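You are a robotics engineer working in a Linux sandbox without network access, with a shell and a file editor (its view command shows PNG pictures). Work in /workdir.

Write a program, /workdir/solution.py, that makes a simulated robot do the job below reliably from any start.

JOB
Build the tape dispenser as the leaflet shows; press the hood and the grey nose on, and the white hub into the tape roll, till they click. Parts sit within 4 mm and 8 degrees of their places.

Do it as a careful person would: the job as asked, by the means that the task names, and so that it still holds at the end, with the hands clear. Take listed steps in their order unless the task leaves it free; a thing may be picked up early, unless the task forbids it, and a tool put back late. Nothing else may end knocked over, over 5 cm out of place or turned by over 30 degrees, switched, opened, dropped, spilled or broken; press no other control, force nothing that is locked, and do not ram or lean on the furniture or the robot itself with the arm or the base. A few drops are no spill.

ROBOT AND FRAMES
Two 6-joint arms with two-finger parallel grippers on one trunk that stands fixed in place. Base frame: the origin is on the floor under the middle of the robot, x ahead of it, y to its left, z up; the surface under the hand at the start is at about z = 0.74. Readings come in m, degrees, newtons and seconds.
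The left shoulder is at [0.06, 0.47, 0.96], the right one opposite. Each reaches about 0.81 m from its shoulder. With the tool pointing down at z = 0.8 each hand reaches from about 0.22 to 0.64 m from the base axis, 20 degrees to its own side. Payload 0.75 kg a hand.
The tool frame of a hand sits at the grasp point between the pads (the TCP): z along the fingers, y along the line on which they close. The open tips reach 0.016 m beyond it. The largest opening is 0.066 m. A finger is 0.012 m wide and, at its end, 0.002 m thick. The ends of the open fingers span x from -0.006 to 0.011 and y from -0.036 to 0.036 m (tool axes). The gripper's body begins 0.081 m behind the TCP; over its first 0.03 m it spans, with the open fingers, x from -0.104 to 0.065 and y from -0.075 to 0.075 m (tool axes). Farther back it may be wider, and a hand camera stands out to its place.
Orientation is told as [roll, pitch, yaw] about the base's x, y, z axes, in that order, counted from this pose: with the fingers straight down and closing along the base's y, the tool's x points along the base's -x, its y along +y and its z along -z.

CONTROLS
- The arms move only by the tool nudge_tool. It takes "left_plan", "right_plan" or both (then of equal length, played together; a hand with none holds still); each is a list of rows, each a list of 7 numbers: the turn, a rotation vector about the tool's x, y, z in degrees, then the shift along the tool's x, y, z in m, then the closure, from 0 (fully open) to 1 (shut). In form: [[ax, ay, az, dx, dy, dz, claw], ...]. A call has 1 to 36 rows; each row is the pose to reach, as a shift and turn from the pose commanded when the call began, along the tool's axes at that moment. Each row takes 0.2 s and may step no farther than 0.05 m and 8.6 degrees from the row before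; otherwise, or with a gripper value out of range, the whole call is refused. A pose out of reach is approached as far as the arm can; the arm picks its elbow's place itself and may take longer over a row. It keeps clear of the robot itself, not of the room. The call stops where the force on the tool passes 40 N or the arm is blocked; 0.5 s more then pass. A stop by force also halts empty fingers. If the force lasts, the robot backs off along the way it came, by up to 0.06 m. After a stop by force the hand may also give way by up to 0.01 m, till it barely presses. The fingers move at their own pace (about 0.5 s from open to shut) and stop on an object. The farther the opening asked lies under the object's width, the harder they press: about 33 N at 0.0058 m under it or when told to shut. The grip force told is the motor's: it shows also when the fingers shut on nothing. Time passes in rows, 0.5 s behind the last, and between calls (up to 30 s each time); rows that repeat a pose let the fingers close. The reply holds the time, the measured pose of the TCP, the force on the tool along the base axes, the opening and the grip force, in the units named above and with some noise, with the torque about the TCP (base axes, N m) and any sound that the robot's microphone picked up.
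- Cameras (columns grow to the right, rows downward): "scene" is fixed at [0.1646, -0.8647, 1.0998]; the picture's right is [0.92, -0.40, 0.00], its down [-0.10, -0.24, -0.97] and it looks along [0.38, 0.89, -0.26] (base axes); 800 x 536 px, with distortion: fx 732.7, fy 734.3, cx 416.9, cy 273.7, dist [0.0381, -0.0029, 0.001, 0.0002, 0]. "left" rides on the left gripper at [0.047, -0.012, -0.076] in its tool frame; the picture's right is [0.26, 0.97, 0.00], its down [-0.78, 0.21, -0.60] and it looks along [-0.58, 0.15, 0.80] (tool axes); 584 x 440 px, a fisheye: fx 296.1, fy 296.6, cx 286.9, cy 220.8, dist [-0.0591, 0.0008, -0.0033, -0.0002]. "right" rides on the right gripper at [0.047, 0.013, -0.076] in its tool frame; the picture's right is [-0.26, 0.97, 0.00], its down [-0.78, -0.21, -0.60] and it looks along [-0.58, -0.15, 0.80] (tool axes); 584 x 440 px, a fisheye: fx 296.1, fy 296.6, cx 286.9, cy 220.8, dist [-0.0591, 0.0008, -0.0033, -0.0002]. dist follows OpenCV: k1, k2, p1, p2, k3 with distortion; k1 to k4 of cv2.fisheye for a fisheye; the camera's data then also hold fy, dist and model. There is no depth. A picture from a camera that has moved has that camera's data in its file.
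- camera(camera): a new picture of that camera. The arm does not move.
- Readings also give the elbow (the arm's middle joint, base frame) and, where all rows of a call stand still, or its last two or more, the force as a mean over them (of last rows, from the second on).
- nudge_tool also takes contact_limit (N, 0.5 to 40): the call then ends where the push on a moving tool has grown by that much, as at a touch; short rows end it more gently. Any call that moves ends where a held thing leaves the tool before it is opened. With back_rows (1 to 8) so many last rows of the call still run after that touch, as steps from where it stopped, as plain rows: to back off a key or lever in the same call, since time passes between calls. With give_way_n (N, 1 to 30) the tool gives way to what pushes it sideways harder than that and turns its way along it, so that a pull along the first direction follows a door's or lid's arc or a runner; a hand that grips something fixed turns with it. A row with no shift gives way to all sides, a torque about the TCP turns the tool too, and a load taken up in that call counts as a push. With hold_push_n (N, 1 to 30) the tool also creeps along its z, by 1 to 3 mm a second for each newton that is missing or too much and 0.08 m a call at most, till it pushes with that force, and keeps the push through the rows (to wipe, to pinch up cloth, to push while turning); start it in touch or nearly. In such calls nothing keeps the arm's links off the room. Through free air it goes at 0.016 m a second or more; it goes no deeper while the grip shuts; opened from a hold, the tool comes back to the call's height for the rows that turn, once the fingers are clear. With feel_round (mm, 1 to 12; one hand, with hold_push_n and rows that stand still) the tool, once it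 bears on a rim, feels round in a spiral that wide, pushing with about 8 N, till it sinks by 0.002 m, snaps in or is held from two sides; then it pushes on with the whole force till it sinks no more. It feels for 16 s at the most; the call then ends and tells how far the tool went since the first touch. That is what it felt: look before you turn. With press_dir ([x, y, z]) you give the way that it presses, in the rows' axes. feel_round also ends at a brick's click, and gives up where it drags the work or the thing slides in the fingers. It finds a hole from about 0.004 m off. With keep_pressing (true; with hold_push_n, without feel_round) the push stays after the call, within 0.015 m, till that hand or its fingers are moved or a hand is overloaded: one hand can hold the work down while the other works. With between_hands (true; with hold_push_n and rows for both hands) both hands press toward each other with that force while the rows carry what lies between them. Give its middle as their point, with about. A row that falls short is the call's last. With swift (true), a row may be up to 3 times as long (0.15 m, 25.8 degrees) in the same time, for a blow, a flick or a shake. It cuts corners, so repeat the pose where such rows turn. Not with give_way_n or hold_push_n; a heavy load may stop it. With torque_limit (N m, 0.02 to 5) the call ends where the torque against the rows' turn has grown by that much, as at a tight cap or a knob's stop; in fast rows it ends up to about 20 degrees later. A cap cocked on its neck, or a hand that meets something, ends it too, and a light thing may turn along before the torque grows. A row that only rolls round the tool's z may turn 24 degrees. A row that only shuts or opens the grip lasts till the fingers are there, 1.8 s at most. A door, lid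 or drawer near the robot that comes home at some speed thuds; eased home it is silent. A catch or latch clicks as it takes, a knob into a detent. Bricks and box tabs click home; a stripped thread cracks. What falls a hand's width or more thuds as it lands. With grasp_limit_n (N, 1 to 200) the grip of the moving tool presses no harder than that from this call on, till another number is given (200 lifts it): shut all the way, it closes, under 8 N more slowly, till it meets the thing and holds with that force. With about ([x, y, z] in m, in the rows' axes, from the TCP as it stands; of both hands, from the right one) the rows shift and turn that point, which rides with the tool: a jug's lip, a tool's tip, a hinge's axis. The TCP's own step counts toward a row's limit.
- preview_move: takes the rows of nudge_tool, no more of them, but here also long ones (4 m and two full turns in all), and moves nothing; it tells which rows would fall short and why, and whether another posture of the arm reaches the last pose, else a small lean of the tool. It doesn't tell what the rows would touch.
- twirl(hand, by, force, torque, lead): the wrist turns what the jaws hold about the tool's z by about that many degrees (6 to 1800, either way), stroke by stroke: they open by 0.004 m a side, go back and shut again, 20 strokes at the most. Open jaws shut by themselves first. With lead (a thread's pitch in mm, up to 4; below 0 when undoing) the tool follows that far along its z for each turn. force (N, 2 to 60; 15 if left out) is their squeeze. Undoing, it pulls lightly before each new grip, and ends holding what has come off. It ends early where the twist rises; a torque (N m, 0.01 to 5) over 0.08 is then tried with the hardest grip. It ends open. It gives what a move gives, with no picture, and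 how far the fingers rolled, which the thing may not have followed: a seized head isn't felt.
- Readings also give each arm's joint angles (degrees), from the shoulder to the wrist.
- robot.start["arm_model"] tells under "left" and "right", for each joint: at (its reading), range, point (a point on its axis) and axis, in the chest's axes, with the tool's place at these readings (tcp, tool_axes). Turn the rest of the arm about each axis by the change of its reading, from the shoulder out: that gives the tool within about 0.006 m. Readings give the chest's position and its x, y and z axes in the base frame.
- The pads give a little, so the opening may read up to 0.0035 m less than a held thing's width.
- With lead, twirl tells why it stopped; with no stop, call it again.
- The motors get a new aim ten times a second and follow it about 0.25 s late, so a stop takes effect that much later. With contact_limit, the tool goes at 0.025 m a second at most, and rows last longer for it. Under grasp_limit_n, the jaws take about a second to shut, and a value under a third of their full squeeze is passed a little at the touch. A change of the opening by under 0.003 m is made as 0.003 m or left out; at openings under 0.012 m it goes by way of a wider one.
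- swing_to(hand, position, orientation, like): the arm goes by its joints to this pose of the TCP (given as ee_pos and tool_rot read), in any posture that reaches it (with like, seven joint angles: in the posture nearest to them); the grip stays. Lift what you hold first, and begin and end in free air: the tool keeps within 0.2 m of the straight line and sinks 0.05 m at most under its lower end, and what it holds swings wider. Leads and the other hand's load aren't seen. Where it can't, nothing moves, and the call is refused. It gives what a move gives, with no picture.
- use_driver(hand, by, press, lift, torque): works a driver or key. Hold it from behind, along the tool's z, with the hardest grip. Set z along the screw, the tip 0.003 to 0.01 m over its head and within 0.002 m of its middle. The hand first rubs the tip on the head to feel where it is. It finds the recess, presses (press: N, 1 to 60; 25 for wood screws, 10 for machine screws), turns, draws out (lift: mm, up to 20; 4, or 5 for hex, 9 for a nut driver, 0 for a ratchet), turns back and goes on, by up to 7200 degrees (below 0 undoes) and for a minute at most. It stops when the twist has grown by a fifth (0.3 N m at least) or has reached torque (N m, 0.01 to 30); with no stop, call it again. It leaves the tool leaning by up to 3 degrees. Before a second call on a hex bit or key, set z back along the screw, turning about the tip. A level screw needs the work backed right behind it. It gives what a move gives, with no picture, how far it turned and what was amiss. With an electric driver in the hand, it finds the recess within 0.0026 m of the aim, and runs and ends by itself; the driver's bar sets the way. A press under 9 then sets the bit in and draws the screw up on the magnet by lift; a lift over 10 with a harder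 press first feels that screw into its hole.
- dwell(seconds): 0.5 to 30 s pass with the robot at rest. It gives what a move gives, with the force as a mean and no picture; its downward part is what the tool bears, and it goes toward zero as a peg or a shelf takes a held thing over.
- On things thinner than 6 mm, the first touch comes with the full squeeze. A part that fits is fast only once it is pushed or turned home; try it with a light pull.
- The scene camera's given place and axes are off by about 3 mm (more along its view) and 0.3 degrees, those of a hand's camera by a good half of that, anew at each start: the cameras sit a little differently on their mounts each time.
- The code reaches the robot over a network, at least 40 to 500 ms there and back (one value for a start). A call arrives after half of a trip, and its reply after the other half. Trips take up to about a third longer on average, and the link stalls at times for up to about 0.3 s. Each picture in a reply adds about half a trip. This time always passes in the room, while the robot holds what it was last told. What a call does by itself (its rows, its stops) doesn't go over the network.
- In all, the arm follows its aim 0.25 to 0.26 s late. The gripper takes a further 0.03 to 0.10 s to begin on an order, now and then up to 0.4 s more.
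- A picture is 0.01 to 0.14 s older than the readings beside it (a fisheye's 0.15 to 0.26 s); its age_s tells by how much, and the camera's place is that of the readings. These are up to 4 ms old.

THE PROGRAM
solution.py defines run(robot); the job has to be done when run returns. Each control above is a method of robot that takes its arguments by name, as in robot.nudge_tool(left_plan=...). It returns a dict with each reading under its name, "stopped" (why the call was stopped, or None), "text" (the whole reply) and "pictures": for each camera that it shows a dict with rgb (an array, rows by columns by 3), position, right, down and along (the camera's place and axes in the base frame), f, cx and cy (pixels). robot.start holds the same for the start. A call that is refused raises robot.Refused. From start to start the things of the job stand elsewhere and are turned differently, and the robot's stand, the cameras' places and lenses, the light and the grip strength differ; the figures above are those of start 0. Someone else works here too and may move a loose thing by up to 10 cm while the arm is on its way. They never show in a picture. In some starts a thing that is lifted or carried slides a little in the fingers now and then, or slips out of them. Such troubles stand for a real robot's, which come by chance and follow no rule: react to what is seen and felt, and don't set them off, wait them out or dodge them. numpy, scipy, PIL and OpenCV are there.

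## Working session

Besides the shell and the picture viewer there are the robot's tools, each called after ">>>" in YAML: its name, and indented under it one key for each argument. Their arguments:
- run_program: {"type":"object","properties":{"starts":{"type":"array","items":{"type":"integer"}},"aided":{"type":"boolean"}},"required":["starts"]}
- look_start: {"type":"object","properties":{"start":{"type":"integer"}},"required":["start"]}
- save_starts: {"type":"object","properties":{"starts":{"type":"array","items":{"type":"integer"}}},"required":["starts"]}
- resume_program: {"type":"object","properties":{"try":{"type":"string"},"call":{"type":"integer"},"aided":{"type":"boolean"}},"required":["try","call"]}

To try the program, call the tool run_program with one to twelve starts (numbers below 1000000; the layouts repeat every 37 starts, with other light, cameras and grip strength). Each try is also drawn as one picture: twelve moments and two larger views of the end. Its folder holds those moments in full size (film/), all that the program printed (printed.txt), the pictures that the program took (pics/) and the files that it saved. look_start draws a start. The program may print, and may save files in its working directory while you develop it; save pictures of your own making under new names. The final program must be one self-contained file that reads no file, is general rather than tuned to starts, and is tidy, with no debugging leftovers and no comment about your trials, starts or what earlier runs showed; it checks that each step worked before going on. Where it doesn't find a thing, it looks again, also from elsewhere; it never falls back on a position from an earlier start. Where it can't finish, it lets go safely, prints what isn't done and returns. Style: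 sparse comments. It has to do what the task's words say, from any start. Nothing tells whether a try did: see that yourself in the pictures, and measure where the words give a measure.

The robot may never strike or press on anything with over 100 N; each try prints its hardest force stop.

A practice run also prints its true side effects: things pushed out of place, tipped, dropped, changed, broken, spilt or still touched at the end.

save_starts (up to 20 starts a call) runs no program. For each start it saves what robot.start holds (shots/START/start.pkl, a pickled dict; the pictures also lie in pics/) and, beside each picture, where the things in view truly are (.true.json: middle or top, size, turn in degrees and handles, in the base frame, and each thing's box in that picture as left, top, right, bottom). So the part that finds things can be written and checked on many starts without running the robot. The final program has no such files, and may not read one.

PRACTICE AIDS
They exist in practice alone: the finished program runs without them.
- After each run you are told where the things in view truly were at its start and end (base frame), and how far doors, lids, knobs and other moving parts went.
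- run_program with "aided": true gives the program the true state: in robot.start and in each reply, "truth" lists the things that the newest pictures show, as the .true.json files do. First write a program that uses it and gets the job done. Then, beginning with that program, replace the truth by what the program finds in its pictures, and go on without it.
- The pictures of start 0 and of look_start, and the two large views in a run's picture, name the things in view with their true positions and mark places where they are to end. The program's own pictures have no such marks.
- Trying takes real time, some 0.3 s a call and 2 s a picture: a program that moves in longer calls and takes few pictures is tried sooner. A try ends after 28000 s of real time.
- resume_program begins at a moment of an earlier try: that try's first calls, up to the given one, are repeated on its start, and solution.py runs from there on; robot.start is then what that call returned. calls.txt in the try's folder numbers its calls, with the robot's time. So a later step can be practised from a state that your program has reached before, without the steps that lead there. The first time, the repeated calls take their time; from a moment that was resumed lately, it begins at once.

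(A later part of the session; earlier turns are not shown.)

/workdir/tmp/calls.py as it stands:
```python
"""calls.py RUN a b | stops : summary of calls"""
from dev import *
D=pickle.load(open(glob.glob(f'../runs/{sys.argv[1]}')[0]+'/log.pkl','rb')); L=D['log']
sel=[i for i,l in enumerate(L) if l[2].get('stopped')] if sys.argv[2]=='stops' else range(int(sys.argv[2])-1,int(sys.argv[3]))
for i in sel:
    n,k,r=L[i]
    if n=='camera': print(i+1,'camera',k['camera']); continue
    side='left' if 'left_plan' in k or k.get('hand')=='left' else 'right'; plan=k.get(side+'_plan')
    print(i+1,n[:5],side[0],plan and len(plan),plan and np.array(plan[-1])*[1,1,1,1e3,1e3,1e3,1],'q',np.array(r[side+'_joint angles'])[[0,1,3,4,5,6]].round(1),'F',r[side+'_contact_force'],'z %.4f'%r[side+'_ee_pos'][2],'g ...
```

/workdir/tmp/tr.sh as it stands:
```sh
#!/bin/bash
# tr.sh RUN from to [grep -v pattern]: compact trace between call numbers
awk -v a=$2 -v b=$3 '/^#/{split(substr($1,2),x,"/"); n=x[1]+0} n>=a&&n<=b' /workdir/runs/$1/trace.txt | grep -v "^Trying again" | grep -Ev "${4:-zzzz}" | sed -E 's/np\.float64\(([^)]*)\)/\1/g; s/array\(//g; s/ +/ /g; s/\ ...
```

```bash
cd /workdir && tmp/tr.sh 026_start239 200 240; echo; tmp/tr.sh 026_start239 286 296; sed -n '206,212p' runs/026_start239/calls.txt | cut -c1-250; cd tmp && python3 calls.py 026_start239 206 212 | cut -c1-260; python3 calls.py 026_start239 288 293 | cut -c1-260
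```

```text
#202 at grasp [-0.4 1.87 1.66 -0.17 -0.07 -0.02]
#206 at grasp [ 0.25 0.77 -0.66 0.21 0.02 -0.14]
#208 grip 0.53 154 [ 0.51 0.11 -1.71 0.84 0.15 0.34] loc 0.78 gap 0.0053
#209 TROUBLE the side plate has slipped out
#211 grip 0.38 138 SLID [-7.41 -1.18 7.27 -0.22 4.28 0.13] loc 0.75 gap 0.0053
#211 side plate route 0.4 1 [('left', 6, False, 'seat', 16)]
#215 grip 0.44 142 [ 0.02 0.19 0. 0.25 -0.09 -0.17] loc 0.69 gap 0.0053
#217 grip 0.36 144 [-0.04 -0.08 0.05 0.47 0.07 0.17] loc 0.66 gap 0.0053
#217 hover [ 0.95 0.67 20.12 -0.19 -0.67 -0.04] foot [1.46 0.53] servo [1.52 0.08 3.17]
#219 grip 0.45 137 SLID [-2.49 1.08 2.08 -2.52 3.03 -0.69] loc 0.7 gap 0.0053
#219 hover [ 1.1 -1.68 28.65 -3.9 1.81 -0.12] foot [0.24 4.56] servo [ 2.96 -2.12 13.41]
#221 grip 0.64 125 SLID [ 1.49 0.01 4.2 -2.24 4.13 0.45] loc 0.68 gap 0.0053
#221 hover [ 1.81 -4.48 22.36 -4.62 1.4 -0.34] foot [1.01 7.93] servo [ 2.64 -0.07 8.65]
#223 grip 0.62 152 SLID [ 1.28 0.37 2.37 -0.5 11.89 -0.07] loc 0.68 gap 0.0053
#223 hover [ 0.43 -0.11 13.92 -11.4 0.26 -0.11] foot [0.3 9.01] servo [ 2.4 4.09 -0.62]
#225 grip 0.67 166 SLID [ 1.58 0.27 0.95 0.29 9.85 -0.35] loc 0.7 gap 0.0053
#225 hover [-0.29 -5.8 16.98 -9.43 -0.89 -0.49] foot [ 0.71 13.08] servo [ 0.17 -0.09 0.61]
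#225 TROUBLE the left arm can't reach that far
#228 grip 0.6 181 [ 0.06 -0. 0.1 2.24 0.44 -0.93] loc 0.71 gap 0.0053
#228 side plate route 1.3 1 [('left', 6, False, 'seat', 14)]
#231 grip 0.58 176 SLID [ 0.23 0.31 6.84 1.53 1.08 -0.89] loc 0.7 gap 0.0053
#233 grip 0.75 188 SLID [ 5.28 -0.42 2.78 2.28 -1.61 -0.34] loc 0.7 gap 0.0053
#233 hover [-5.23 -4.47 15.58 -2.31 2.46 -0.52] foot [7.32 6.18] servo [-3.36 -5.59 -0.66]
#235 grip 0.64 142 [-0.18 0.02 -0.11 -0.04 0.15 0.39] loc 0.7 gap 0.0053
#235 hover [-0.76 0.54 12.48 0.84 0.46 -0.53] foot [1.45 1.18] servo [-0.11 0.91 -5.19]
#237 grip 0.65 144 [ 0.08 -0.13 -0.05 -0.56 0.3 0.48] loc 0.68 gap 0.0053
#237 hover [-1.18 0.99 12.5 1.1 0.08 -0.45] foot [1.54 1.81] servo [-0.99 1.52 -5.45]
#239 grip 0.72 191 [-0.02 0.1 0.05 -0.67 0.13 -0.27] loc 0.67 gap 0.0053
#239 hover [ 0.66 1.52 12.75 0.45 -0.22 0.76] foot [1.34 1.89] servo [ 0.22 2.32 -5.4 ]

#288 at grasp [-0.86 0.02 0.86 0.1 0.02 -0.05]
#290 grip 0.84 153 [ 0.59 0.13 -1.52 0.26 -0.3 0.05] loc 0.78 gap 0.0046
#291 TROUBLE the hub has slipped out
#293 grip 0.81 152 [ 0.02 -0. 0.07 -0.21 0.06 0.07] loc 0.8 gap 0.0046
#293 hub route 0.4 1 [('left', 6, False, 'seat', 0)]
206 415.7 s camera
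207 417.2 s nudge_tool
208 417.2 s camera
209 418.9 s nudge_tool
210 420.0 s nudge_tool
211 420.1 s camera
212 422.3 s nudge_tool
206 camera left
207 nudge l 3 [0. 0. 0. 0. 0. 0. 1.] q [18.5 31.4 96.7 27.4 47.2 92.4] F [-4.4, 1.8, 4.7] z 0.8142 gap 0.0053  
208 camera left
209 nudge l 4 [  2.65   1.     0.83  22.69  -6.83 -53.15   1.  ] q [18.5 27.5 95.6 25.5 51.7 95.4] F [-0.8, 0.8, -9.5] z 0.8488 gap 0.0059  
210 nudge l 3 [0. 0. 0. 0. 0. 0. 1.] q [18.5 27.4 95.5 25.4 51.7 95.4] F [0.2, -0.7, -9.1] z 0.8496 gap 0.0053  
211 camera left
212 nudge l 3 [  1.84   0.74   0.7    7.47  -3.76 -15.73   1.  ] q [18.5 25.3 95.5 25.4 51.8 95.4] F [7.7, -2.0, -6.1] z 0.8676 gap 0.0053  
288 camera left
289 nudge l 3 [0. 0. 0. 0. 0. 0. 1.] q [  53.9   32.5   92.5    0.5   54.5 -134.6] F [-1.0, 0.9, 5.8] z 0.8094 gap 0.0046  
290 camera left
291 nudge l 4 [ -1.86   1.8   -0.     5.51   5.65 -56.69   1.  ] q [  53.9   29.1   90.8    0.4   59.7 -134.6] F [-0.5, 0.3, -9.1] z 0.8440 gap 0.0049  
292 nudge l 3 [0. 0. 0. 0. 0. 0. 1.] q [  53.9   29.    90.8    0.4   59.8 -134.6] F [-0.1, -0.4, -8.6] z 0.8447 gap 0.0046  
293 camera left
```

```bash
cd /workdir && tmp/tr.sh 026_start242 192 230; echo; tmp/tr.sh 026_start238 78 100
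```

```text
#192 at grasp [-0.94 1.12 0.13 -0.05 0.07 -0.15]
#194 grip 0.51 84 [ 0.29 0.15 -0.48 0.91 -0.18 -0.97] loc 0.74 gap 0.0049
#196 grip 0.68 154 [-0.38 0.27 0.15 -0.5 0.03 0.67] loc 0.65 gap 0.0047
#196 side plate route 7.7 1 [('left', 6, False, 'seat', 50)]
#200 grip 0.69 153 [-0.2 -0.02 0.27 0.01 0.04 0.21] loc 0.66 gap 0.0047
#202 grip 0.75 152 [ 0.19 -0. 0.14 -0.03 0.02 -0.05] loc 0.62 gap 0.0047
#202 hover [ 0.01 -0.36 21.39 -0.25 -0.14 -0.04] foot [0.14 0.54] servo [-1.08 -0.41 2.08]
#203 sunk [-1.01 0.77 8.71 -0. 0.14 0.03] [-23.67 15.05 4.8 ] 
#203 TROUBLE the left arm can't reach that far
#206 grip 0.73 152 [-0.7 0.06 0.23 -0.41 -0.41 0.52] loc 0.61 gap 0.0047
#206 side plate route 8.9 1 [('left', 6, False, 'air', 51), ('right', 6, False, 'seat', 50)]
#208 grip 0.57 149 SLID [ 0.72 0.08 1.28 0.36 3.56 -0.42] loc 0.73 gap 0.0047
#210 passing 0.71 238 [-1.78 4.67 -0.61 0.23 -0.15 0.34] loc 0.76
#212 passing 0.67 292 [-0.19 -0.77 0.84 -0.07 0.04 -0. ] loc 0.72
#214 passing 0.66 305 [ 0.06 -0.22 0.34 -0.02 0.05 0.04] loc 0.71
#218 grip 0.69 200 [ 0.31 -0.33 -0.3 0.02 0.28 0.12] loc 0.82 gap 0.0049
#219 side plate route 2.4 1 [('right', 6, False, 'seat', 50)]
#221 grip 0.7 198 [ 0.13 0.08 -0.28 -0.04 0.17 0.02] loc 0.77 gap 0.0047
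#223 grip 0.68 199 [-0.01 0.01 -0.07 -0.04 -0.04 0.02] loc 0.71 gap 0.0047
#223 hover [-0.81 0.66 18.12 0.08 -0.1 0.13] foot [0.83 0.73] servo [-0.32 0.48 -0.57]
#225 grip 0.65 197 [ 0.03 0.01 -0.11 0.02 -0. 0.02] loc 0.7 gap 0.0047
#225 hover [-0.87 0.77 16.4 -0.14 0.49 -0.06] foot [1.26 0.68] servo [-0.17 -0.3 -2.21]
#227 grip 0.69 197 [ 0.01 -0.04 -0.02 0.04 -0. 0.06] loc 0.71 gap 0.0047
#227 hover [-0.68 -0.71 18.64 0.1 -0.25 0.1 ] foot [0.57 0.64] servo [-0.06 -1.14 0.73]
#228 sunk [ 0.98 -0.26 15. 0.27 0.05 -0.04] [-17.62 -9.46 6.7 ] 
#228 sunk [ 0.98 -0.26 15. 0.27 0.05 -0.04] [-17.62 -9.46 6.7 ] 
#229 sunk [ 0.73 -0.1 8.99 0.27 -0.2 -0.08] [4.9 0.29 4.1 ] 
#230 sunk [ 0.5 -0.13 2.08 0.17 -0.41 0.27] [-7.91 -5.78 4.9 ] 

#79 at grasp [ 1.15 0.26 -0.61 0. 0.25 -0.07]
#81 grip 0.78 183 [-0.46 0.19 -0.56 0.54 0.08 0.04] loc 0.9 gap 0.0395
#82 TROUBLE the left arm was stopped on its way
#85 grip 0.72 187 [0.03 0.07 0.06 0.36 0.12 0.27] loc 0.85 gap 0.0395
#85 weight route 4.5 1 [('left', 40, False, 'seat', 55)]
#87 TROUBLE the left arm was stopped on its way
#91 grip 0.77 184 [-0.16 0.03 0.1 0.03 0.1 0.14] loc 0.69 gap 0.0395
#91 weight route 4.8 1 [('left', 40, False, 'seat', 55)]
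#93 grip 0.63 181 [-0.34 0.09 0.23 -0.04 0.05 -0.15] loc 0.63 gap 0.0395
#95 grip 0.69 182 [-0.09 -0.02 -0.02 0.01 -0.01 0.09] loc 0.59 gap 0.0395
#95 hover [-1.13 -1.45 19.46 -0.4 0.11 -0.29] foot [1.23 1.68] servo [-0.51 -1.55 1.4 ]
#97 grip 0.63 182 [ 0.03 -0.06 -0.1 0.05 0.02 -0.09] loc 0.59 gap 0.0395
#97 hover [-0.27 -0.18 19.73 -0.44 -0.2 -0.15] foot [0.24 0.37] servo [ 0.03 -0.37 0.34]
#98 sunk [ 2.95 -1.02 17.31 -0.75 -0.44 0.45] [-15.89 10.22 7.3 ] 
#98 sunk [ 2.95 -1.02 17.31 -0.75 -0.44 0.45] [-15.89 10.22 7.3 ] 
#99 sunk [ 2.1 -1.55 17.24 -0.85 -0.31 0.09] [-21.48 13.42 6.5 ] 
#99 sunk [ 2.1 -1.55 17.24 -0.85 -0.31 0.09] [-21.48 13.42 6.5 ] 
#100 sunk [-1.47 -1.68 0.86 -1.54 0. -2.41] [-8.23 5.52 9.41] 
```

```bash
cd /workdir && cat src/a_geom.py src/b_models.py src/d_kin.py
```

```text
"""Builds the tape dispenser with two arms, guided by shape models fitted to the camera pictures."""
import contextlib
import copy
import itertools

import cv2
import numpy as np
from scipy.linalg import block_diag
from scipy.ndimage import gaussian_filter1d
from scipy.spatial import ConvexHull
from scipy.spatial.transform import Rotation

MM = 1e-3
DEG = np.pi / 180
X, Y, Z = np.eye(3)


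# ---------------------------------------------------------------- poses

def unit(v):
    v = np.asarray(v, float)
    return v / np.maximum(np.linalg.norm(v, axis=-1, keepdims=True), 1e-12)


def skew(v):
    return np.array([[0, -v[2], v[1]], [v[2], 0, -v[0]], [-v[1], v[0], 0]])


def rot(v):
    angle = np.linalg.norm(v)
    if angle < 1e-12:
        return np.eye(3)
    k = skew(np.asarray(v) / angle)
    return np.eye(3) + np.sin(angle) * k + (1 - np.cos(angle)) * k @ k


def rotvec(R):
    return Rotation.from_matrix(R[:3, :3]).as_rotvec()


def random_turns(count):
    return Rotation.from_quat(np.random.default_rng(0).normal(size=(count, 4))).as_matrix()


def pose(p=(0, 0, 0), R=None):
    T = np.eye(4)
    T[:3, 3] = p
    if R is not None:
        T[:3, :3] = R
    return T


def inv(T):
    return pose(-T[:3, :3].T @ T[:3, 3], T[:3, :3].T)


def apply(T, P):
    return np.asarray(P) @ T[:3, :3].T + T[:3, 3]


def shifted(T, v):
    return pose(v) @ T


def motion(step, pivot):
    """The motion that turns by step[3:] about the pivot and shifts by step[:3]."""
    R = rot(step[3:])
    return pose(pivot + step[:3] - R @ pivot, R)


def difference(A, B, pivot):
    """The step whose motion about the pivot takes B to A."""
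    M = A @ inv(B)
    return np.r_[apply(M, pivot) - pivot, rotvec(M)]


def blend(A, B, s):
    return motion(s * difference(B, A, A[:3, 3]), A[:3, 3]) @ A


def angle_between(a, b):
    return np.arccos(np.clip(unit(a) @ unit(b), -1, 1))


def spread(shift, turn):
    """A covariance of a step from deviations in mm and degrees."""
    return np.diag(np.r_[np.broadcast_to(shift, 3) * MM, np.broadcast_to(turn, 3) * DEG] ** 2)


# ---------------------------------------------------------------- solids

class Prism:
    """An outline with holes (mm), drawn out along the z of its frame. Bevels: lower, upper and upright edges."""

    def __init__(self, outline, lo, hi, paint, holes=(), frame=np.eye(4), bevel=0.0, spacing=1.0):
        loops = []
        for k, loop in enumerate([outline, *holes]):
            loop = np.array(loop, float) * MM
            after = np.roll(loop, -1, 0)
            anticlockwise = np.sum(loop[:, 0] * after[:, 1] - loop[:, 1] * after[:, 0]) > 0
            loops.append(loop if anticlockwise == (k == 0) else loop[::-1])
        self.corner = np.vstack(loops)
        self.side = np.vstack([np.roll(loop, -1, 0) - loop for loop in loops])
        before = np.vstack([loop - np.roll(loop, 1, 0) for loop in loops])
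        self.normal, self.normal_before = (unit(np.c_[s[:, 1], -s[:, 0], 0 * s[:, 0]]) for s in (self.side, before))
        self.lo, self.hi, self.paint, self.frame = lo * MM, hi * MM, paint, frame
        self.bevel, self.spacing = np.broadcast_to(bevel, 3) * MM, spacing * MM
        self.points = apply(frame, np.vstack([np.c_[self.corner, np.full(len(self.corner), z)] for z in (self.lo, self.hi)]))
        self.centre = (self.points.min(0) + self.points.max(0)) / 2
        self.radius = np.linalg.norm(self.points - self.centre, axis=1).max()

    def edges(self):
        """Rows of: point, run, the normals of both faces, bevel."""
        rows = []
        for c, s, n, m in zip(self.corner, self.side, self.normal, self.normal_before):
            lines = (np.r_[c, self.lo], np.r_[s, 0], -Z), (np.r_[c, self.hi], np.r_[s, 0], Z), (np.r_[c, self.lo], Z * (self.hi - self.lo), m)
            for (a, run, other), bevel in zip(lines, self.bevel):
                length = np.linalg.norm(run)
                count = max(1, round(length / self.spacing))
                t = (np.arange(count) + 0.5) / count
                t = t[np.minimum(t, 1 - t) * length > 0.8 * self.bevel.max()] if length > 4 * self.bevel.max() else t
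                rest = np.r_[(np.array([run / count, n, other]) @ self.frame[:3, :3].T).ravel(), bevel]
                rows.append(np.c_[apply(self.frame, a + t[:, None] * run), np.tile(rest, (len(t), 1))])
        return np.vstack(rows)

    def cast(self, origin, rays):
        R = self.frame[:3, :3]
        o, d = (origin - self.frame[:3, 3]) @ R, rays @ R
        to, e = self.corner - o[:2], self.side
        det = d[:, :1] * e[:, 1] - d[:, 1:2] * e[:, 0] + 1e-15
        t = (to[:, 0] * e[:, 1] - to[:, 1] * e[:, 0]) / det
        s = (d[:, 1:2] * to[:, 0] - d[:, :1] * to[:, 1]) / det
        crosses = (s >= 0) & (s < 1) & (t > 0)
        z = o[2] + t * d[:, 2:]
        wall = np.where(crosses & (z >= self.lo) & (z <= self.hi), t, np.inf)
        first = wall.argmin(1)
        depth, normal = wall[np.arange(len(d)), first], self.normal[first]
        if not self.lo < o[2] < self.hi:
            above = o[2] >= self.hi
            cap = ((self.hi if above else self.lo) - o[2]) / (d[:, 2] + 1e-15)
            on_cap = (cap > 0) & ((crosses & (t > cap[:, None])).sum(1) % 2 == 1)
            depth = np.where(on_cap, cap, depth)
            normal[on_cap] = Z if above else -Z
        return depth, normal @ R.T

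    def distance(self, P):
        P = (P - self.frame[:3, 3]) @ self.frame[:3, :3]
        dx, dy = P[:, :1] - self.corner[:, 0], P[:, 1:2] - self.corner[:, 1]
        ex, ey = self.side.T
        t = np.clip((dx * ex + dy * ey) / (ex * ex + ey * ey), 0, 1)
        flat = np.hypot(dx - t * ex, dy - t * ey).min(1)
        inside = (((dy >= 0) != (dy >= ey)) & (dx < dy * ex / (ey + 1e-15))).sum(1) % 2 == 1
        flat[inside] *= -1
        tall = np.maximum(self.lo - P[:, 2], P[:, 2] - self.hi)
        return np.hypot(np.maximum(flat, 0), np.maximum(tall, 0)) + np.minimum(np.maximum(flat, tall), 0)


class Hull:
    """The convex hull of points (mm)."""

    def __init__(self, points, paint, with_edges=False):
        self.points, self.paint, self.with_edges = np.array(points, float) * MM, paint, with_edges
        self.hull = ConvexHull(self.points)
        self.planes = np.unique(self.hull.equations.round(6), axis=0)
        self.centre = (self.points.min(0) + self.points.max(0)) / 2
        self.radius = np.linalg.norm(self.points - self.centre, axis=1).max()

    def edges(self):
        rows = [np.zeros((0, 13))]
        for i, j in itertools.combinations(range(len(self.points) if self.with_edges else 0), 2):
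            faces = np.isin(self.hull.simplices, (i, j)).sum(1) == 2
            normals = self.hull.equations[faces, :3]
            if len(normals) == 2 and normals[0] @ normals[1] < 0.95:
                run = self.points[j] - self.points[i]
                count = max(1, round(np.linalg.norm(run) / MM))
                t = (np.arange(count)[:, None] + 0.5) / count
                rows.append(np.c_[self.points[i] + t * run, np.tile(np.r_[run / count, normals.ravel(), 0], (count, 1))])
        return np.vstack(rows)

    def surface(self, spacing):
        """Points all over it, about so many mm apart."""
        points = []
        for a, b, c in self.points[self.hull.simplices]:
            n = int(np.linalg.norm([b - a, c - a, c - b], axis=1).max() / (0.7 * spacing * MM)) + 1
            i, j = np.triu_indices(n + 1)
            points.append(a + np.outer(i, b - a) / n + np.outer(n - j, c - a) / n)
        points = np.vstack(points)
        return np.vstack([self.points, points[np.unique(np.rint(points / (spacing * MM)), axis=0, return_index=True)[1]]])

    def cast(self, origin, rays):
        closing = rays @ self.planes[:, :3].T + 1e-15
        t = -(self.planes[:, :3] @ origin + self.planes[:, 3]) / closing
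        entry = np.where(closing < 0, t, -np.inf)
        near, far = entry.max(1), np.where(closing > 0, t, np.inf).min(1)
        return np.where((near < far) & (near > 0), near, np.inf), self.planes[entry.argmax(1), :3]

    def distance(self, P):
        return (P @ self.planes[:, :3].T + self.planes[:, 3]).max(1)


class Shape:
    def __init__(self, *solids):
        self.solids = solids
        self.edges = np.vstack([s.edges() for s in solids])
        self.points = np.vstack([s.points for s in solids])
        self.low, self.high = self.points.min(0), self.points.max(0)
        self.centres = np.array([s.centre for s in solids])
        self.radii = np.array([s.radius for s in solids])

    def distance(self, P, within=0.03):
        best = np.full(len(P), within)
        near = np.linalg.norm(P[:, None] - self.centres, axis=2) < self.radii + within
        for k in np.flatnonzero(near.any(0)):
            best[near[:, k]] = np.minimum(best[near[:, k]], self.solids[k].distance(P[near[:, k]]))
        return best


def rectangle(width, length, x=0.0, y=0.0):
    return [(x + a * width / 2, y + b * length / 2) for a, b in ((-1, -1), (1, -1), (1, 1), (-1, 1))]


def circle(diameter, x=0.0, y=0.0, sides=40):
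    a = np.arange(sides) * 2 * np.pi / sides
    r = diameter / (1 + np.cos(np.pi / sides))
    return np.c_[x + r * np.cos(a), y + r * np.sin(a)]


def mirrored(half):
    return list(half) + [(-a, b) for a, b in reversed(half)]


def block(width, length, lo, hi, paint, x=0.0, y=0.0, **more):
    return Prism(rectangle(width, length, x, y), lo, hi, paint, **more)


# ---------------------------------------------------------------- the things, in mm
# The work frame has its origin on the board under the middle of the dispenser's base.

ANY, HIDDEN, BLUE, WOOD, BROWN, TABLE, WHITE, TAPE, YELLOW, IRON, GREY, BLACK = range(12)
# Lowest and highest tint of each paint, counted from the board's wood.
TINTS = np.array([[(-9, -9, -9), (9, 9, 9)], [(-9, -9, -9), (9, 9, 9)],
                  [(-2, 0.5, -0.45), (0.3, 3, -0.08)], [(-1, -0.12, -0.05), (0.7, 0.2, 0.04)],
                  [(-1.8, -0.4, -0.1), (0.1, 0.2, 0.04)], [(-0.9, 0.25, -0.08), (0.7, 0.55, 0.03)],
                  [(-0.7, 0.1, -0.08), (0.9, 0.55, 0.03)], [(-0.9, -0.25, -0.03), (0.7, 0.4, 0.15)],
                  [(-1, -1.2, 0.12), (0.6, -0.2, 0.5)], [(-1.9, 0.05, -0.2), (-0.25, 0.85, 0.02)],
                  [(-1.9, 0.12, -0.1), (0.4, 0.6, 0.03)], [(-2.6, 0.05, -0.12), (-0.3, 0.6, 0.06)]])
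TINT_DOUBT = np.array([0.35, 0.15, 0.08])
WOOD_TINT = np.array([5.0, -0.5, 0.06])
HERE = np.eye(4)
SIDEWAYS = pose(R=np.array([Y, Z, X]).T)
SIGNS = (1, -1)


def at(x, y, z, R=None):
    return pose(np.array([x, y, z]) * MM, R)


def box(xs, ys, zs, paint=HIDDEN):
    return Hull(list(itertools.product(xs, ys, zs)), paint)


TABLE_LEVEL = -9 * MM
TABLE_TOP = Shape(box((-250, 900), (-1500, 1500), (-60, -9), TABLE))
BOARD = Shape(block(280, 640, -9, 0, WOOD, -40, spacing=2))
HOLDERS = Shape(
    *[block(7.6, 13.9, 0, 5.8, BROWN, a * 38, b * 90.25) for a in SIGNS for b in SIGNS],
    *[block(21.5, 7.6, 0, 5.8, BROWN, a * 31.05, b * 101) for a in SIGNS for b in SIGNS],
    block(57.8, 104.6, 0, 6.7, BROWN, 30, -220, holes=[rectangle(42.7, 26.6, 30, y) for y in (-190, -250)]),
    block(57.8, 104.6, 0, 2, BROWN, 30, -220),
    block(84.8, 99.8, 0, 14, BROWN, 10, 220),
    block(16.5, 8.5, 0, 6.8, BROWN, -120, -150),
    Prism(circle(103.8, -115, 210), 0, 26.7, BROWN, holes=[circle(80, -115, 210)]),
    block(29.6, 29.6, 0, 14.4, BROWN, -115, 70, holes=[circle(7.4, -115, 70, sides=12)]),
    block(7.7, 25.6, 0, 3.7, BROWN, -120, -65),
    *[block(3.6, 4, 0, 13.7, BROWN, -120 + a * 17.5, -65 + b * 5.25) for a in SIGNS for b in SIGNS])
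BASE = Shape(block(66, 192, 0, 6, BLUE),
             block(66, 192, 6, 22, BLUE, holes=[rectangle(7, 81.3, x, 42) for x in (-19, 19)]
                   + [rectangle(41.7, 25.6, 0, y) for y in (-38, -70)]))
WEIGHT = Shape(block(40, 24, -18, 18, IRON, bevel=1))
FORK = [(16 + y, z) for y, z in mirrored([(8, 26), (8, 42), (5.1, 42), (3.1, 37.4), (3.1, 32)])]
HOOD = Shape(block(48, 64, 0, 22, BLUE, holes=[rectangle(42, 58)], bevel=(0, 0, 2)), block(48, 64, 22, 26, BLUE, bevel=(0, 2, 2)),
             block(18, 10, 26, 37.8, BLUE, 0, -18, bevel=(0, 1, 1)),
             *[Prism(FORK, x - 2, x + 2, BLUE, frame=SIDEWAYS) for x in (-17, 17)])
NOSE = Shape(block(24.8, 16.9, -12.5, 3.5, GREY, holes=[rectangle(19, 11.3)], bevel=(1.2, 0, 1.3)),
             block(24.8, 16.9, 3.5, 12.5, GREY, bevel=(0, 2, 2)))
ROLLER = Shape(Prism(circle(14, sides=20), -13, 13, YELLOW, frame=SIDEWAYS, bevel=(0.7, 0.7, 0)),
               Prism(circle(4.5, sides=16), -21, 21, GREY, frame=SIDEWAYS))
PLATE = Shape(Prism(mirrored([(40, -41), (40, -1), (16, 41), (7, 41), (3.75, 36), (3.75, 25)]), -3, 3, BLUE, frame=SIDEWAYS))
HUB = Shape(Prism(circle(81), 7, 9.6, WHITE), Prism(circle(76), -2, 7, WHITE), Prism(circle(72), -7, -2, WHITE),
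            Prism(circle(13.7, sides=20), -14.5, 14.5, WHITE), Prism(circle(5.8, sides=16), -27, 27, WHITE))
ROLL = Shape(Prism(circle(94), -7, 7, TAPE, holes=[circle(76.2)]))
WHEEL = Shape(*HUB.solids, *ROLL.solids)
LEANING = pose(R=rot(Y * 30 * DEG)) @ SIDEWAYS
LEAFLET = Shape(block(420, 300, 0, 3, WHITE, 0, 156, frame=LEANING, spacing=2),
                block(184, 63.5, -0.1, 0, BLUE, -101, 52, frame=LEANING, spacing=2))
LEAFLET_STAND = Shape(Hull([(x, y, z) for x, z in ((1, 0), (200, 0), (156, 267)) for y in (-210, 210)], ANY))
NEIGHBOURS = Shape(*[box((30, 500), (sign * 430, sign * 900), (-9, 50)) for sign in SIGNS])
PLATFORM = Shape(box((-300, 180), (-620, 620), (600, 845)), *[box((-30, 130), (y - 70, y + 70), (845, 1000)) for y in (-470, 470)])


def finger(sign):
    tip = [(x, sign * y, z) for z, xs, ys in ((16.2, (-0.8, 9.2), (0, 1.3)), (-34, (-18.8, 18.8), (4.9, 24.7))) for x in xs for y in ys]
    profile = (-21, -33), (21, -33), (28, -39), (32, -46), (32, -53), (28, -60), (-27, -50), (-27, -58), (-21, -80), (21, -80)
    knuckle = [(x, sign * y, z) for x, z in profile for y in (4.1 - (z + 34) * 0.04, 28)]
    return Shape(Hull(tip, BLACK, with_edges=True), Hull(knuckle, HIDDEN))


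FINGERS = [finger(sign) for sign in SIGNS]
HAND = Shape(box((-20, 20), (-62, 62), (-81, -62)), box((-20, 20), (-76, 76), (-107, -81)), box((-34, 34), (-76, 76), (-108, -100)),
             Hull([(x, y, z) for x, z in ((20, -79), (54, -69), (65, -80), (56, -93), (20, -91)) for y in (-24, 24)], HIDDEN),
             box((-36, 22), (-32, 32), (-200, -107)),
             Hull([(x, y, z) for x, z in ((-36, -106), (-104, -93), (-119, -114), (-76, -138), (-36, -127)) for y in (-24, 24)], HIDDEN))
HAND_CORNERS = np.vstack([HAND.solids[k].points for k in (1, 3, 5)])


def fingers(gap, tool=HERE):
    return [(shape, tool @ pose(Y * sign * gap / 2)) for shape, sign in zip(FINGERS, SIGNS)]


# ---------------------------------------------------------------- the arms' geometry

DOWN = np.diag([-1.0, 1.0, -1.0])


def about_y(a):
    c, s = np.cos(a), np.sin(a)
    return np.array([[c, 0, s], [0, 1, 0], [-s, 0, c]])


def about_z(a):
    c, s = np.cos(a), np.sin(a)
    return np.array([[c, -s, 0], [s, c, 0], [0, 0, 1]])


def read_pose(reply, side):
    return pose(reply[side + "_ee_pos"], Rotation.from_euler("xyz", reply[side + "_tool_rot"], degrees=True).as_matrix() @ DOWN)


class Chain:
    """Waist, shoulder, elbow and a three-joint wrist, in the base frame."""

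    def __init__(self, model, chest):
        joints = [0, 1, 3, 4, 5, 6]
        point = np.array(model["point"])[joints]
        self.signs = np.where(np.arange(6) % 3 == 0, np.sign(model["axis"][0][2]), 1.0)
        self.signs[5] = self.signs[0]
        self.low, self.high = np.sort(np.array(model["range"])[joints] * self.signs[:, None] * DEG, 1).T
        self.shoulder = point[1] + np.round(chest, 3)
        upper = point[2] - point[1]
        self.upper, self.fore, self.hand = (np.linalg.norm(v) for v in (upper, point[4] - point[2], model["tcp"] - point[4]))
        waist = model["at"][0] * self.signs[0] * DEG
        self.crook = np.arctan2(upper @ about_z(waist)[:, 0], upper[2]) - model["at"][1] * DEG

    def links(self, q):
        """The tool's pose, and each joint's place and axis."""
        R0 = about_z(q[0])
        elbow = self.shoulder + R0 @ about_y(q[1] + self.crook)[:, 2] * self.upper
        R2 = R0 @ about_y(q[1] + q[2])
        wrist = elbow + R2[:, 2] * self.fore
        R4 = R2 @ about_z(q[3]) @ about_y(q[4])
        tool = pose(wrist + R4[:, 2] * self.hand, R4 @ about_z(q[5]))
        return (tool, np.array([self.shoulder, self.shoulder, elbow, wrist, wrist, wrist]),
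                np.array([Z, R0[:, 1], R0[:, 1], R2[:, 2], R4[:, 1], R4[:, 2]]))

    def tool(self, q):
        return self.links(q)[0]

    def jacobian(self, q, point=None):
        tool, places, axes = self.links(q)
        return np.vstack([np.cross(axes, (tool[:3, 3] if point is None else point) - places).T, axes.T])

    def solve(self, T):
        """Joint angles for one pose or many, with the wrist bent forward; NaN out of reach."""
        x, y, z = np.moveaxis(T[..., :3, 3] - T[..., :3, 2] * self.hand - self.shoulder, -1, 0)
        bend = (x * x + y * y + z * z - self.upper ** 2 - self.fore ** 2) / (2 * self.upper * self.fore)
        bend = np.arccos(np.where(np.abs(bend) < 1, bend, np.nan))
        lean = np.arctan2(np.hypot(x, y), z) - np.arctan2(self.fore * np.sin(bend), self.upper + self.fore * np.cos(bend))
        waist = np.arctan2(y, x)
        c, s, cw, sw = (f(a)[..., None] for a in (lean + bend, waist) for f in (np.cos, np.sin))
        outward, across = cw * T[..., 0, :3] + sw * T[..., 1, :3], cw * T[..., 1, :3] - sw * T[..., 0, :3]
        under, along = c * outward - s * T[..., 2, :3], s * outward + c * T[..., 2, :3]
        return np.stack([waist, lean - self.crook, bend + self.crook, np.arctan2(across[..., 2], under[..., 2]),
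                         np.arccos(np.clip(along[..., 2], -1, 1)), np.arctan2(along[..., 1], -along[..., 0])], -1)

    def slack(self, q):
        """The least angle that is left to a joint's stop. The shoulder needs little, so its angle counts fourfold."""
        return (np.minimum(q - self.low, self.high - q) * (1, 4, 1, 1, 1, 1)).min(-1)
```

```bash
cd /workdir && cat src/h_plan.py
```

```text
# ---------------------------------------------------------------- planning

SAFE = 0.02
CARRYING = 0.12
HARDEST = 16
PARKED = {"left": pose((0.27, 0.47, 1.02), DOWN), "right": pose((0.27, -0.47, 1.02), DOWN)}


def arm_room(arm, q, things, cloud):
    """The room around the forearm and the points that ride with the tool."""
    tool = arm.tool_at(q)
    places = apply(arm.to_work, arm.chain.links(q)[1])
    bones = np.vstack([np.linspace(places[2], places[3], 9), np.linspace(places[3], tool[:3, 3], 7)[:2]])
    return min(nearest(apply(tool, cloud), things, SAFE), nearest(bones, things, SAFE + 0.04) - 0.04)


class Planner:
    def __init__(self, bench):
        self.bench, self.rng = bench, np.random.default_rng(0)

    def obstacles(self, arm, *without):
        return self.bench.things(*without) + self.bench.clutter(arm)

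    def cloud(self, arm):
        load = [apply(arm.held.grip, arm.held.shape.edges[::6, :3])] if arm.held else []
        return np.vstack([BODY_POINTS, finger_points(arm.gap)[::3], *load])

    def path(self, arm, goal):
        """Joint angles to pass on the way to others: straight if that is clear, else over the top."""
        things, cloud, start = self.obstacles(arm), self.cloud(arm), arm.q
        ends = [(arm.tool_at(q)[:3, 3], arm_room(arm, q, things, cloud)) for q in (start, goal)]
        tried = []
        for lift, fold in ((0, 0), (2, 0), (4, 0), (6.5, 0), (9, 0), (12, 0), (16, 0), (14, 0.6), (24, 0.3), (30, 0.7), (45, 0.7)):
            raised = np.array([0, -lift * (1 + fold), lift * fold * 1.2, 0, 0, 0]) * DEG
            points = [start + raised, goal + raised, goal] if lift else [goal]
            worst = 0.0
            for a, b in zip([start, *points], points):
                for q in np.linspace(a, b, 2 + int(np.abs((b - a) * [1, 1, 0.8, 0.4, 0.4, 0.25]).sum() / (2.5 * DEG)))[1:]:
                    here = arm.tool_at(q)[:3, 3]
                    need = min(SAFE, *(room - MM + 0.25 * np.linalg.norm(here - end) for end, room in ends))
                    worst = min(worst, arm_room(arm, q, things, cloud) - need + 1e-6)
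                    if worst < -0.015:
                        break
            if worst == 0:
                return points
            tried.append((worst, -lift, points))
        worst, _, points = max(tried, key=lambda t: t[:2])
        if worst < -0.012:
            raise Trouble(f"there is no clear way for the {arm.side} arm")
        return points

    def travel(self, arm, T, speed=0.18, gap=None):
        goal = arm.solve(T)
        if not arm.chain.slack(goal) > DEG:
            raise Trouble(f"the {arm.side} arm can't reach that far")
        arm.anchor()
        for q in self.path(arm, goal):
            arm.follow([q], speed, gap=gap)

    def draw_in(self, arm):
        """Lifts a load that is too much for the shoulder at full stretch: by the elbow, then with the wrist bent inward."""
        arm.anchor()
        arm.pace, things, cloud, start = 1.0, self.obstacles(arm), self.cloud(arm), arm.q
        elbow = np.clip(arm.chain.crook + 14 * DEG, start[2] - 20 * DEG, start[2] - DEG)
        bent = np.array([start[0], start[1] - 0.7 * DEG, elbow, 0, 195 * DEG - start[1] - elbow, start[5]])
        first, *rest = start + (bent - start) * np.linspace(0.2, 1, 9)[:, None] ** np.array([1, 1, 0.5, 2, 2, 1])
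        sweep = [first, *itertools.takewhile(lambda q: arm_room(arm, q, things, cloud) > SAFE / 2, rest)]
        arm.follow([*sweep, sweep[-1] - np.array([0, 8, 1, 0, 0, 0]) * DEG], CARRYING, free=False)

    def park(self, arm):
        place = arm.to_work @ PARKED[arm.side]
        if np.linalg.norm(arm.tool[:3, 3] - place[:3, 3]) > 0.06:
            self.travel(arm, place, 0.22)

    def make_room(self, arm):
        for other in self.bench.arms:
            if other is not arm:
                self.park(other)

    def is_clear(self, arm):
        return arm_room(arm, arm.q, self.obstacles(arm), self.cloud(arm)) > 0.6 * SAFE

    def opening(self, part, grasp, tool, margins):
        """How far the fingers can be open at a part: by one of so many mm more than its width."""
        def merit(margin):
            return nearest(apply(tool, finger_points(grasp.opening(margin))), self.bench.things(part), 3 * MM) + 0.3 * margin * MM

        return grasp.opening(max(margins, key=merit))

    def route(self, part, goals):
        """Legs of: arm, grasp, how the part is left, and where."""
        for ease, makeshift in ((1, False),) if part.grip is not None else ((0, False), (1, False), (0, True), (1, True)):
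            route = Route(self.bench, part, goals, ease, makeshift)
            if route.legs:
                trace(part.name, 'route %.1f' % route.cost, ease, [(a.side, round(g.width * 1e3), g.turn is not None, h, round(np.degrees(np.arccos(-(T @ g.tool)[2, 2])))) for a, g, h, T in route.legs])  # DEV
                return route.legs
        raise NoRoute(f"the {part.name} is out of reach")

    def aside(self, arm):
        """A free place on the board at which the arm can put its part down: lying firmly if it can, else as it is."""
        part = arm.held
        for rests in (part.kind.rests, [((arm.tool @ part.grip)[:3, :3], 360)]):
            places = np.array(self.bench.set_down_places(part, rests))
            costs = arm.strain(places @ inv(part.grip), 1)
            if costs.min() < HARDEST:
                return places[costs.argmin()]
        raise Trouble(f"there is no place for the {part.name}")

    def poke(self, part):
        """An arm and a pose of its tool, with the shut fingers on the middle of the part's top."""
        top = apply(part.pose, Z * (1 - cast(Z, -Z[None], [(part.shape, HERE)])[0][0]))
        leans = [(0, UPRIGHT)] + [(a, rot(R @ X * a * DEG)) for a in (10, 20, 30, 40, 50) for R in spins(Z, 30)]
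        tilts, turns = (np.array(v) for v in zip(*((a, lean @ R @ DOWN) for a, lean in leans for R in spins(Z, 30))))
        tips = np.array([(-0.8, 0, 16.2), (4.2, 0, 16.3), (9.2, 0, 16.2)]) * MM
        tools = np.array([pose(top - R @ tips[(tips @ R[2]).argmin()], R) for R in turns])
        costs = np.array([arm.strain(tools) + (tilts / 25) ** 2 for arm in self.bench.arms])
        for a, k in zip(*np.unravel_index(np.argsort(costs, axis=None)[:150], costs.shape)):
            arm, tool, things = self.bench.arms[a], shifted(tools[k], Z * 4 * MM), self.bench.things() + self.bench.furniture
            if costs[a, k] < HARDEST and nearest(apply(tool, finger_points(0)), things, SAFE) > 3 * MM:
                if arm_room(arm, arm.solve(tool), things, BODY_POINTS) > 0.7 * SAFE:
                    return arm, tools[k]
        raise Trouble(f"no hand can press on the {part.name}")

    def first_clear(self, arm, tools, costs):
        things, cloud = self.obstacles(arm), self.cloud(arm)
        for k in np.argsort(costs)[:60]:
            if np.isfinite(costs[k]) and arm_room(arm, arm.solve(tools[k]), things, cloud) > 0.9 * SAFE:
                return k
        return None

    def viewpoint(self, arm, target, distance, direction):
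        """A clear pose of the tool from which its camera sees the target about along a direction, or None."""
        leans = [(0, 0)] + [(a, b) for a in (12, 24, 36, 48) for b in range(0, 360, 45)]
        direction, first = unit(direction), unit(np.cross(direction, Y + 0.01 * X))
        sights = [rot(rot(direction * bearing * DEG) @ first * lean * DEG) @ direction for lean, bearing in leans]
        tools = np.vstack([camera_poses(target - along * distance, along) for along in sights]) @ inv(arm.mount)
        costs = np.repeat([(lean / 25) ** 2 for lean, _ in leans], len(tools) // len(leans)) + arm.strain(tools)
        k = self.first_clear(arm, tools, costs + 0.3 * np.nan_to_num(np.abs(arm.solve(tools) - arm.q).sum(1)))
        return None if k is None else tools[k]

    def lookout(self, arm, places, wanted):
        """The clear pose of the tool that shows most of the wanted places on the table, and how much."""
        lens, offset = arm.lens, self.rng.uniform(-35, 35, 3) * (1, 1, 0)
        eyes = (np.array([(x, y, 250) for x in (-190, -120, -50, 20) for y in range(-360, 330, 70)]) + offset) * MM
        cameras = np.vstack([camera_poses(eye, unit(unit((eye - arm.shoulder) * (1, 1, 0)) * 0.3 - Z)) for eye in eyes])
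        strain = arm.strain(cameras @ inv(arm.mount))
        cameras, strain = cameras[strain < 2], strain[strain < 2]
        lens.pose, lens.hiding = HERE, fingers(FULL_GAP, inv(arm.mount))
        grid = np.mgrid[:lens.size[1]:4, :lens.size[0]:4][::-1].transpose(1, 2, 0).astype(float)
        free = np.zeros(grid.shape[:2], np.float32)
        free[lens.covers(grid)] = lens.meets(grid[lens.covers(grid)], [])[2] == ANY
        seen_from = (places - cameras[:, None, :3, 3]) @ cameras[:, :3, :3]
        uv = lens.project(seen_from)
        shown = lens.sample(uv / 4, cv2.erode(free, np.ones((7, 7)))) * lens.covers(uv, 20) * lens.sharpness(np.linalg.norm(seen_from, axis=2))
        gains = shown @ wanted
        k = self.first_clear(arm, cameras @ inv(arm.mount), -gains / (1 + 0.1 * strain))
        return (None, 0.0) if k is None else (cameras[k] @ inv(arm.mount), gains[k])


def camera_poses(eye, along):
    """Poses of a hand's camera, all round its line of sight, which passes a little above the finger tips."""
    right = unit(np.cross(along, Y + 0.01 * X))
    camera = pose(eye, np.array([right, np.cross(along, right), along]).T)
    return np.array([camera @ pose(R=R @ rot(X * -8 * DEG)) for R in spins(Z, 20)])


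def way_out(tool):
    """The direction in which open fingers come to a part and leave it: between back and up."""
    up = Z - tool[:3, 1] * tool[2, 1]
    return unit(up - tool[:3, 2])


class Route:
    """The cheapest chain of holds that brings a part to one of its goals: at once, by setting it down, or by a hand-over.
    With an ease of 1 it makes do with less room."""

    def __init__(self, bench, part, goals, ease=0, makeshift=False):
        self.bench, self.part, self.ease, arms = bench, part, ease, bench.arms
        self.checked, self.things = {}, bench.things(part) + bench.furniture
        self.cost, self.legs = np.inf, []
        holder = next((arm for arm in arms if arm.held is part), None)
        self.set_grasps(part.kind.grasps + ([part.grasp.moved_to(inv(part.grip))] if holder else self.makeshift_grasps() if makeshift else []))
        own = np.array([grasp.cost for _, grasp in self.holds])
        special = np.tile(np.arange(len(self.grasps)) >= len(part.kind.grasps), len(arms))
        if holder:
            first = np.where(special & [arm is holder for arm, _ in self.holds], 0.0, np.inf)
        else:
            first = self.verified(np.array([part.pose]), 2.5 * MM)[0] + own
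            first += [4 * sum(arm is a and np.abs(grasp.tool - g.tool).max() < 0.3 for a, g in part.failed) for arm, grasp in self.holds]
        if np.isfinite(first.min()):
            square = np.array([grasp.turn is None for _, grasp in self.holds])
            last = self.verified(np.array(goals), 0.8 * MM, square) + self.drawbacks(np.array(goals))
            if np.isfinite(last.min()):
                self.search(first, last, goals, np.where(special, np.inf, own))

    def set_grasps(self, grasps):
        self.grasps, self.tools = grasps, np.array([grasp.tool for grasp in grasps]).reshape(-1, 4, 4)
        self.holds = [(arm, grasp) for arm in self.bench.arms for grasp in grasps]

    def makeshift_grasps(self):
        """Grasps that meet a part askew or off its middle, for one that can't be reached squarely."""
        place, kind = self.part.pose, self.part.kind
        usual = [g for g in kind.grasps if abs(place[2, :3] @ g.tool[:3, 1]) < 0.45 and place[2, :3] @ g.tool[:3, 2] < -0.3]
        turned = [g.askew(place[2, :3], a * DEG, kind.shape) for g in usual for a in (-33, -24, -16, -8, 8, 16, 24, 33)]
        aside = [g.moved_to(g.tool @ pose(X * d * MM), 1 + abs(d) / 3) for g in usual for d in (-8, -5.5, -3, 3, 5.5, 8)]
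        self.set_grasps(turned + [g for g in aside if kind.inset(apply(g.tool, TIP - 4 * MM * Z)) > 2 * MM])
        costs = np.min(np.split(self.strains(np.array([place]))[0], len(self.bench.arms)), axis=0)
        return [g for g, cost in zip(self.grasps, costs) if cost < HARDEST and g.width < FULL_GAP - 6 * MM
                and kind.shape.distance(apply(g.tool, finger_points(g.opening(8))), 2 * MM).min() > MM]

    def drawbacks(self, goals):
        """A camera that looks straight down tells best how a part, above all a small one, stands over its seat. A short way is the safest."""
        slant = 1 + (goals[:, None, 2, :3] * (self.tools[:, :3, :3] @ unit([-47, 0, 86]))).sum(-1)
        ways = [np.abs(arm.solve(goals[:, None] @ self.tools) - arm.solve(self.part.pose @ self.tools)).sum(-1) for arm in self.bench.arms]
        return np.hstack([1.5 * slant + 5 * slant ** 2 * (self.part.kind.radius < 0.025) + 0.15 * np.nan_to_num(way) for way in ways])

    def strains(self, places, rise=0.035):
        """The cost of each hold with the part at each place."""
        tools = places[:, None] @ self.tools
        raised = tools.copy()
        raised[..., 2, 3] += rise
        tips = tools[..., 2, 3] + tools[..., 2, :3] @ TIP - np.abs(tools[..., 2, 1]) * np.array([g.opening(8) for g in self.grasps]) / 2
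        under = np.where(tips < np.array([apply(T, self.part.shape.points)[:, 2].min() for T in places])[:, None] - 8 * MM, np.inf, 0)
        return np.hstack([np.maximum(arm.strain(tools, self.ease), arm.strain(raised, self.ease)) + (under if rise else 0) for arm in self.bench.arms])

    def tightness(self, place, h, least):
        """The cost of having little room for a hold; infinite with less than the least."""
        arm, grasp = self.holds[h]
        tool = place @ grasp.tool
        key = (arm.side, least, round(grasp.width, 4), (np.rint(tool[:3] * (300, 300, 300, 2000)) + 0.0).tobytes())
        if key not in self.checked:
            cloud = np.vstack([finger_points(grasp.opening(9 if least > MM else 3)), finger_points(grasp.width)[::2]])
            rooms, least, body = [np.inf, np.inf], least - self.ease * MM, (6 - 2.5 * self.ease) * MM
            for back in (0, 0.015, 0.04):
                T = shifted(tool, way_out(tool) * back)
                q = arm.solve(T)
                rooms[0] = min(rooms[0], nearest(apply(T, cloud), self.things, 8 * MM))
                rooms[1] = min(rooms[1], arm_room(arm, q, self.things, BODY_POINTS) if rooms[0] > least and np.isfinite(q[1]) else 0)
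                if rooms[1] < body:
                    break
            self.checked[key] = np.inf if rooms[1] < body else 2 * (1 - (rooms[0] - least) / (8 * MM - least)) ** 3 + (2 - 2 * rooms[1] / SAFE) ** 2
        return self.checked[key]

    def verified(self, places, least, allowed=True):
        costs = np.where(allowed, self.strains(places), np.inf)
        for s, h in np.argwhere(costs < HARDEST):
            costs[s, h] += self.tightness(places[s], h, least)
        return np.where(costs < HARDEST, costs, np.inf)

    def hand_over_places(self):
        middles = np.random.default_rng(1).uniform((0.33, -0.1, 0.87), (0.47, 0.1, 0.96), (700, 3))
        return [pose(p, R) for p, R in zip(apply(self.bench.arms[0].to_work, middles), random_turns(700))]

    def hands_agree(self, h1, h2):
        g1, g2 = self.holds[h1][1], self.holds[h2][1]
        cloud = apply(inv(g1.tool) @ g2.tool, np.vstack([BODY_POINTS, finger_points(g2.opening())]))
        return nearest(cloud, fingers(g1.opening(8)), 0.01) > 0.008 and nearest(cloud, [(HAND, HERE)], 0.03) > 0.025

    def search(self, first, last, goals, own):
        closing = last.min(0)
        h = (first + closing).argmin()
        if np.isfinite(first[h] + closing[h]):
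            self.cost, self.legs = first[h] + closing[h], [(*self.holds[h], "seat", goals[last[:, h].argmin()])]
        if self.cost < 5:
            return
        kind = self.part.kind
        places = {"board": self.bench.set_down_places(self.part, kind.stands), "air": self.hand_over_places() if kind.radius > 0.04 else []}
        costs = {how: self.strains(np.array(P), 0.035 * (how == "board")) for how, P in places.items() if P}
        side = np.array([arm.side for arm, _ in self.holds])
        tips, along = (np.tile(v, (len(self.bench.arms), 1)) for v in (self.tools[:, :3, :3] @ TIP + self.tools[:, :3, 3], self.tools[:, :3, 2]))
        pair = None if "air" not in costs else np.where((side[:, None] != side) & (along @ along.T < 0.3) & (np.linalg.norm(tips[:, None] - tips, axis=2) > 0.025), 1 + along @ along.T, np.inf)
        paid = set()
        for _ in range(300):
            levels, links = [first], []
            for _ in range(2):
                level, link = self.transfers(levels[-1], costs, pair, closing)
                levels, links = levels + [level + own], links + [link]
            n, h = np.unravel_index((levels + closing).argmin(), (3, len(first)))
            total, legs = levels[n][h] + closing[h], [(*self.holds[h], "seat", goals[last[:, h].argmin()])]
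            if total >= self.cost - 0.8:
                return
            for link in links[:n][::-1]:
                how, s, before = link[h]
                for k in (before, h):
                    if (how, s, k) not in paid:
                        paid.add((how, s, k))
                        extra = self.tightness(places[how][s], k, 2.5 * MM)
                        costs[how][s, k] += extra
                        total += extra
                if how == "air" and not self.hands_agree(before, h):
                    pair[before, h] = total = np.inf
                h, legs = before, [(*self.holds[before], how, places[how][s])] + legs
            if total < self.cost:
                self.cost, self.legs = total, legs

    @staticmethod
    def transfers(level, costs, pair, closing):
        """The cost of getting to each hold by one more change of grip, and how."""
        best, link = np.full(len(level), np.inf), {}
        for how, C in costs.items():
            if how == "board":
                givers = (level + C).argmin(1)
                options = [(givers, (level + C).min(1)[:, None] + C + 3)]
            else:
                promising = {*np.argsort(level)[:6], *np.argsort(level + (pair + closing).min(1))[:8]}
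                options = [(np.full(len(C), h), level[h] + C[:, h, None] + C + pair[h] + 4) for h in promising if np.isfinite(level[h])]
            for givers, table in options:
                stations, values = table.argmin(0), table.min(0)
                for h in np.flatnonzero(values < best):
                    best[h], link[h] = values[h], (how, stations[h], givers[stations[h]])
        return best, link
```

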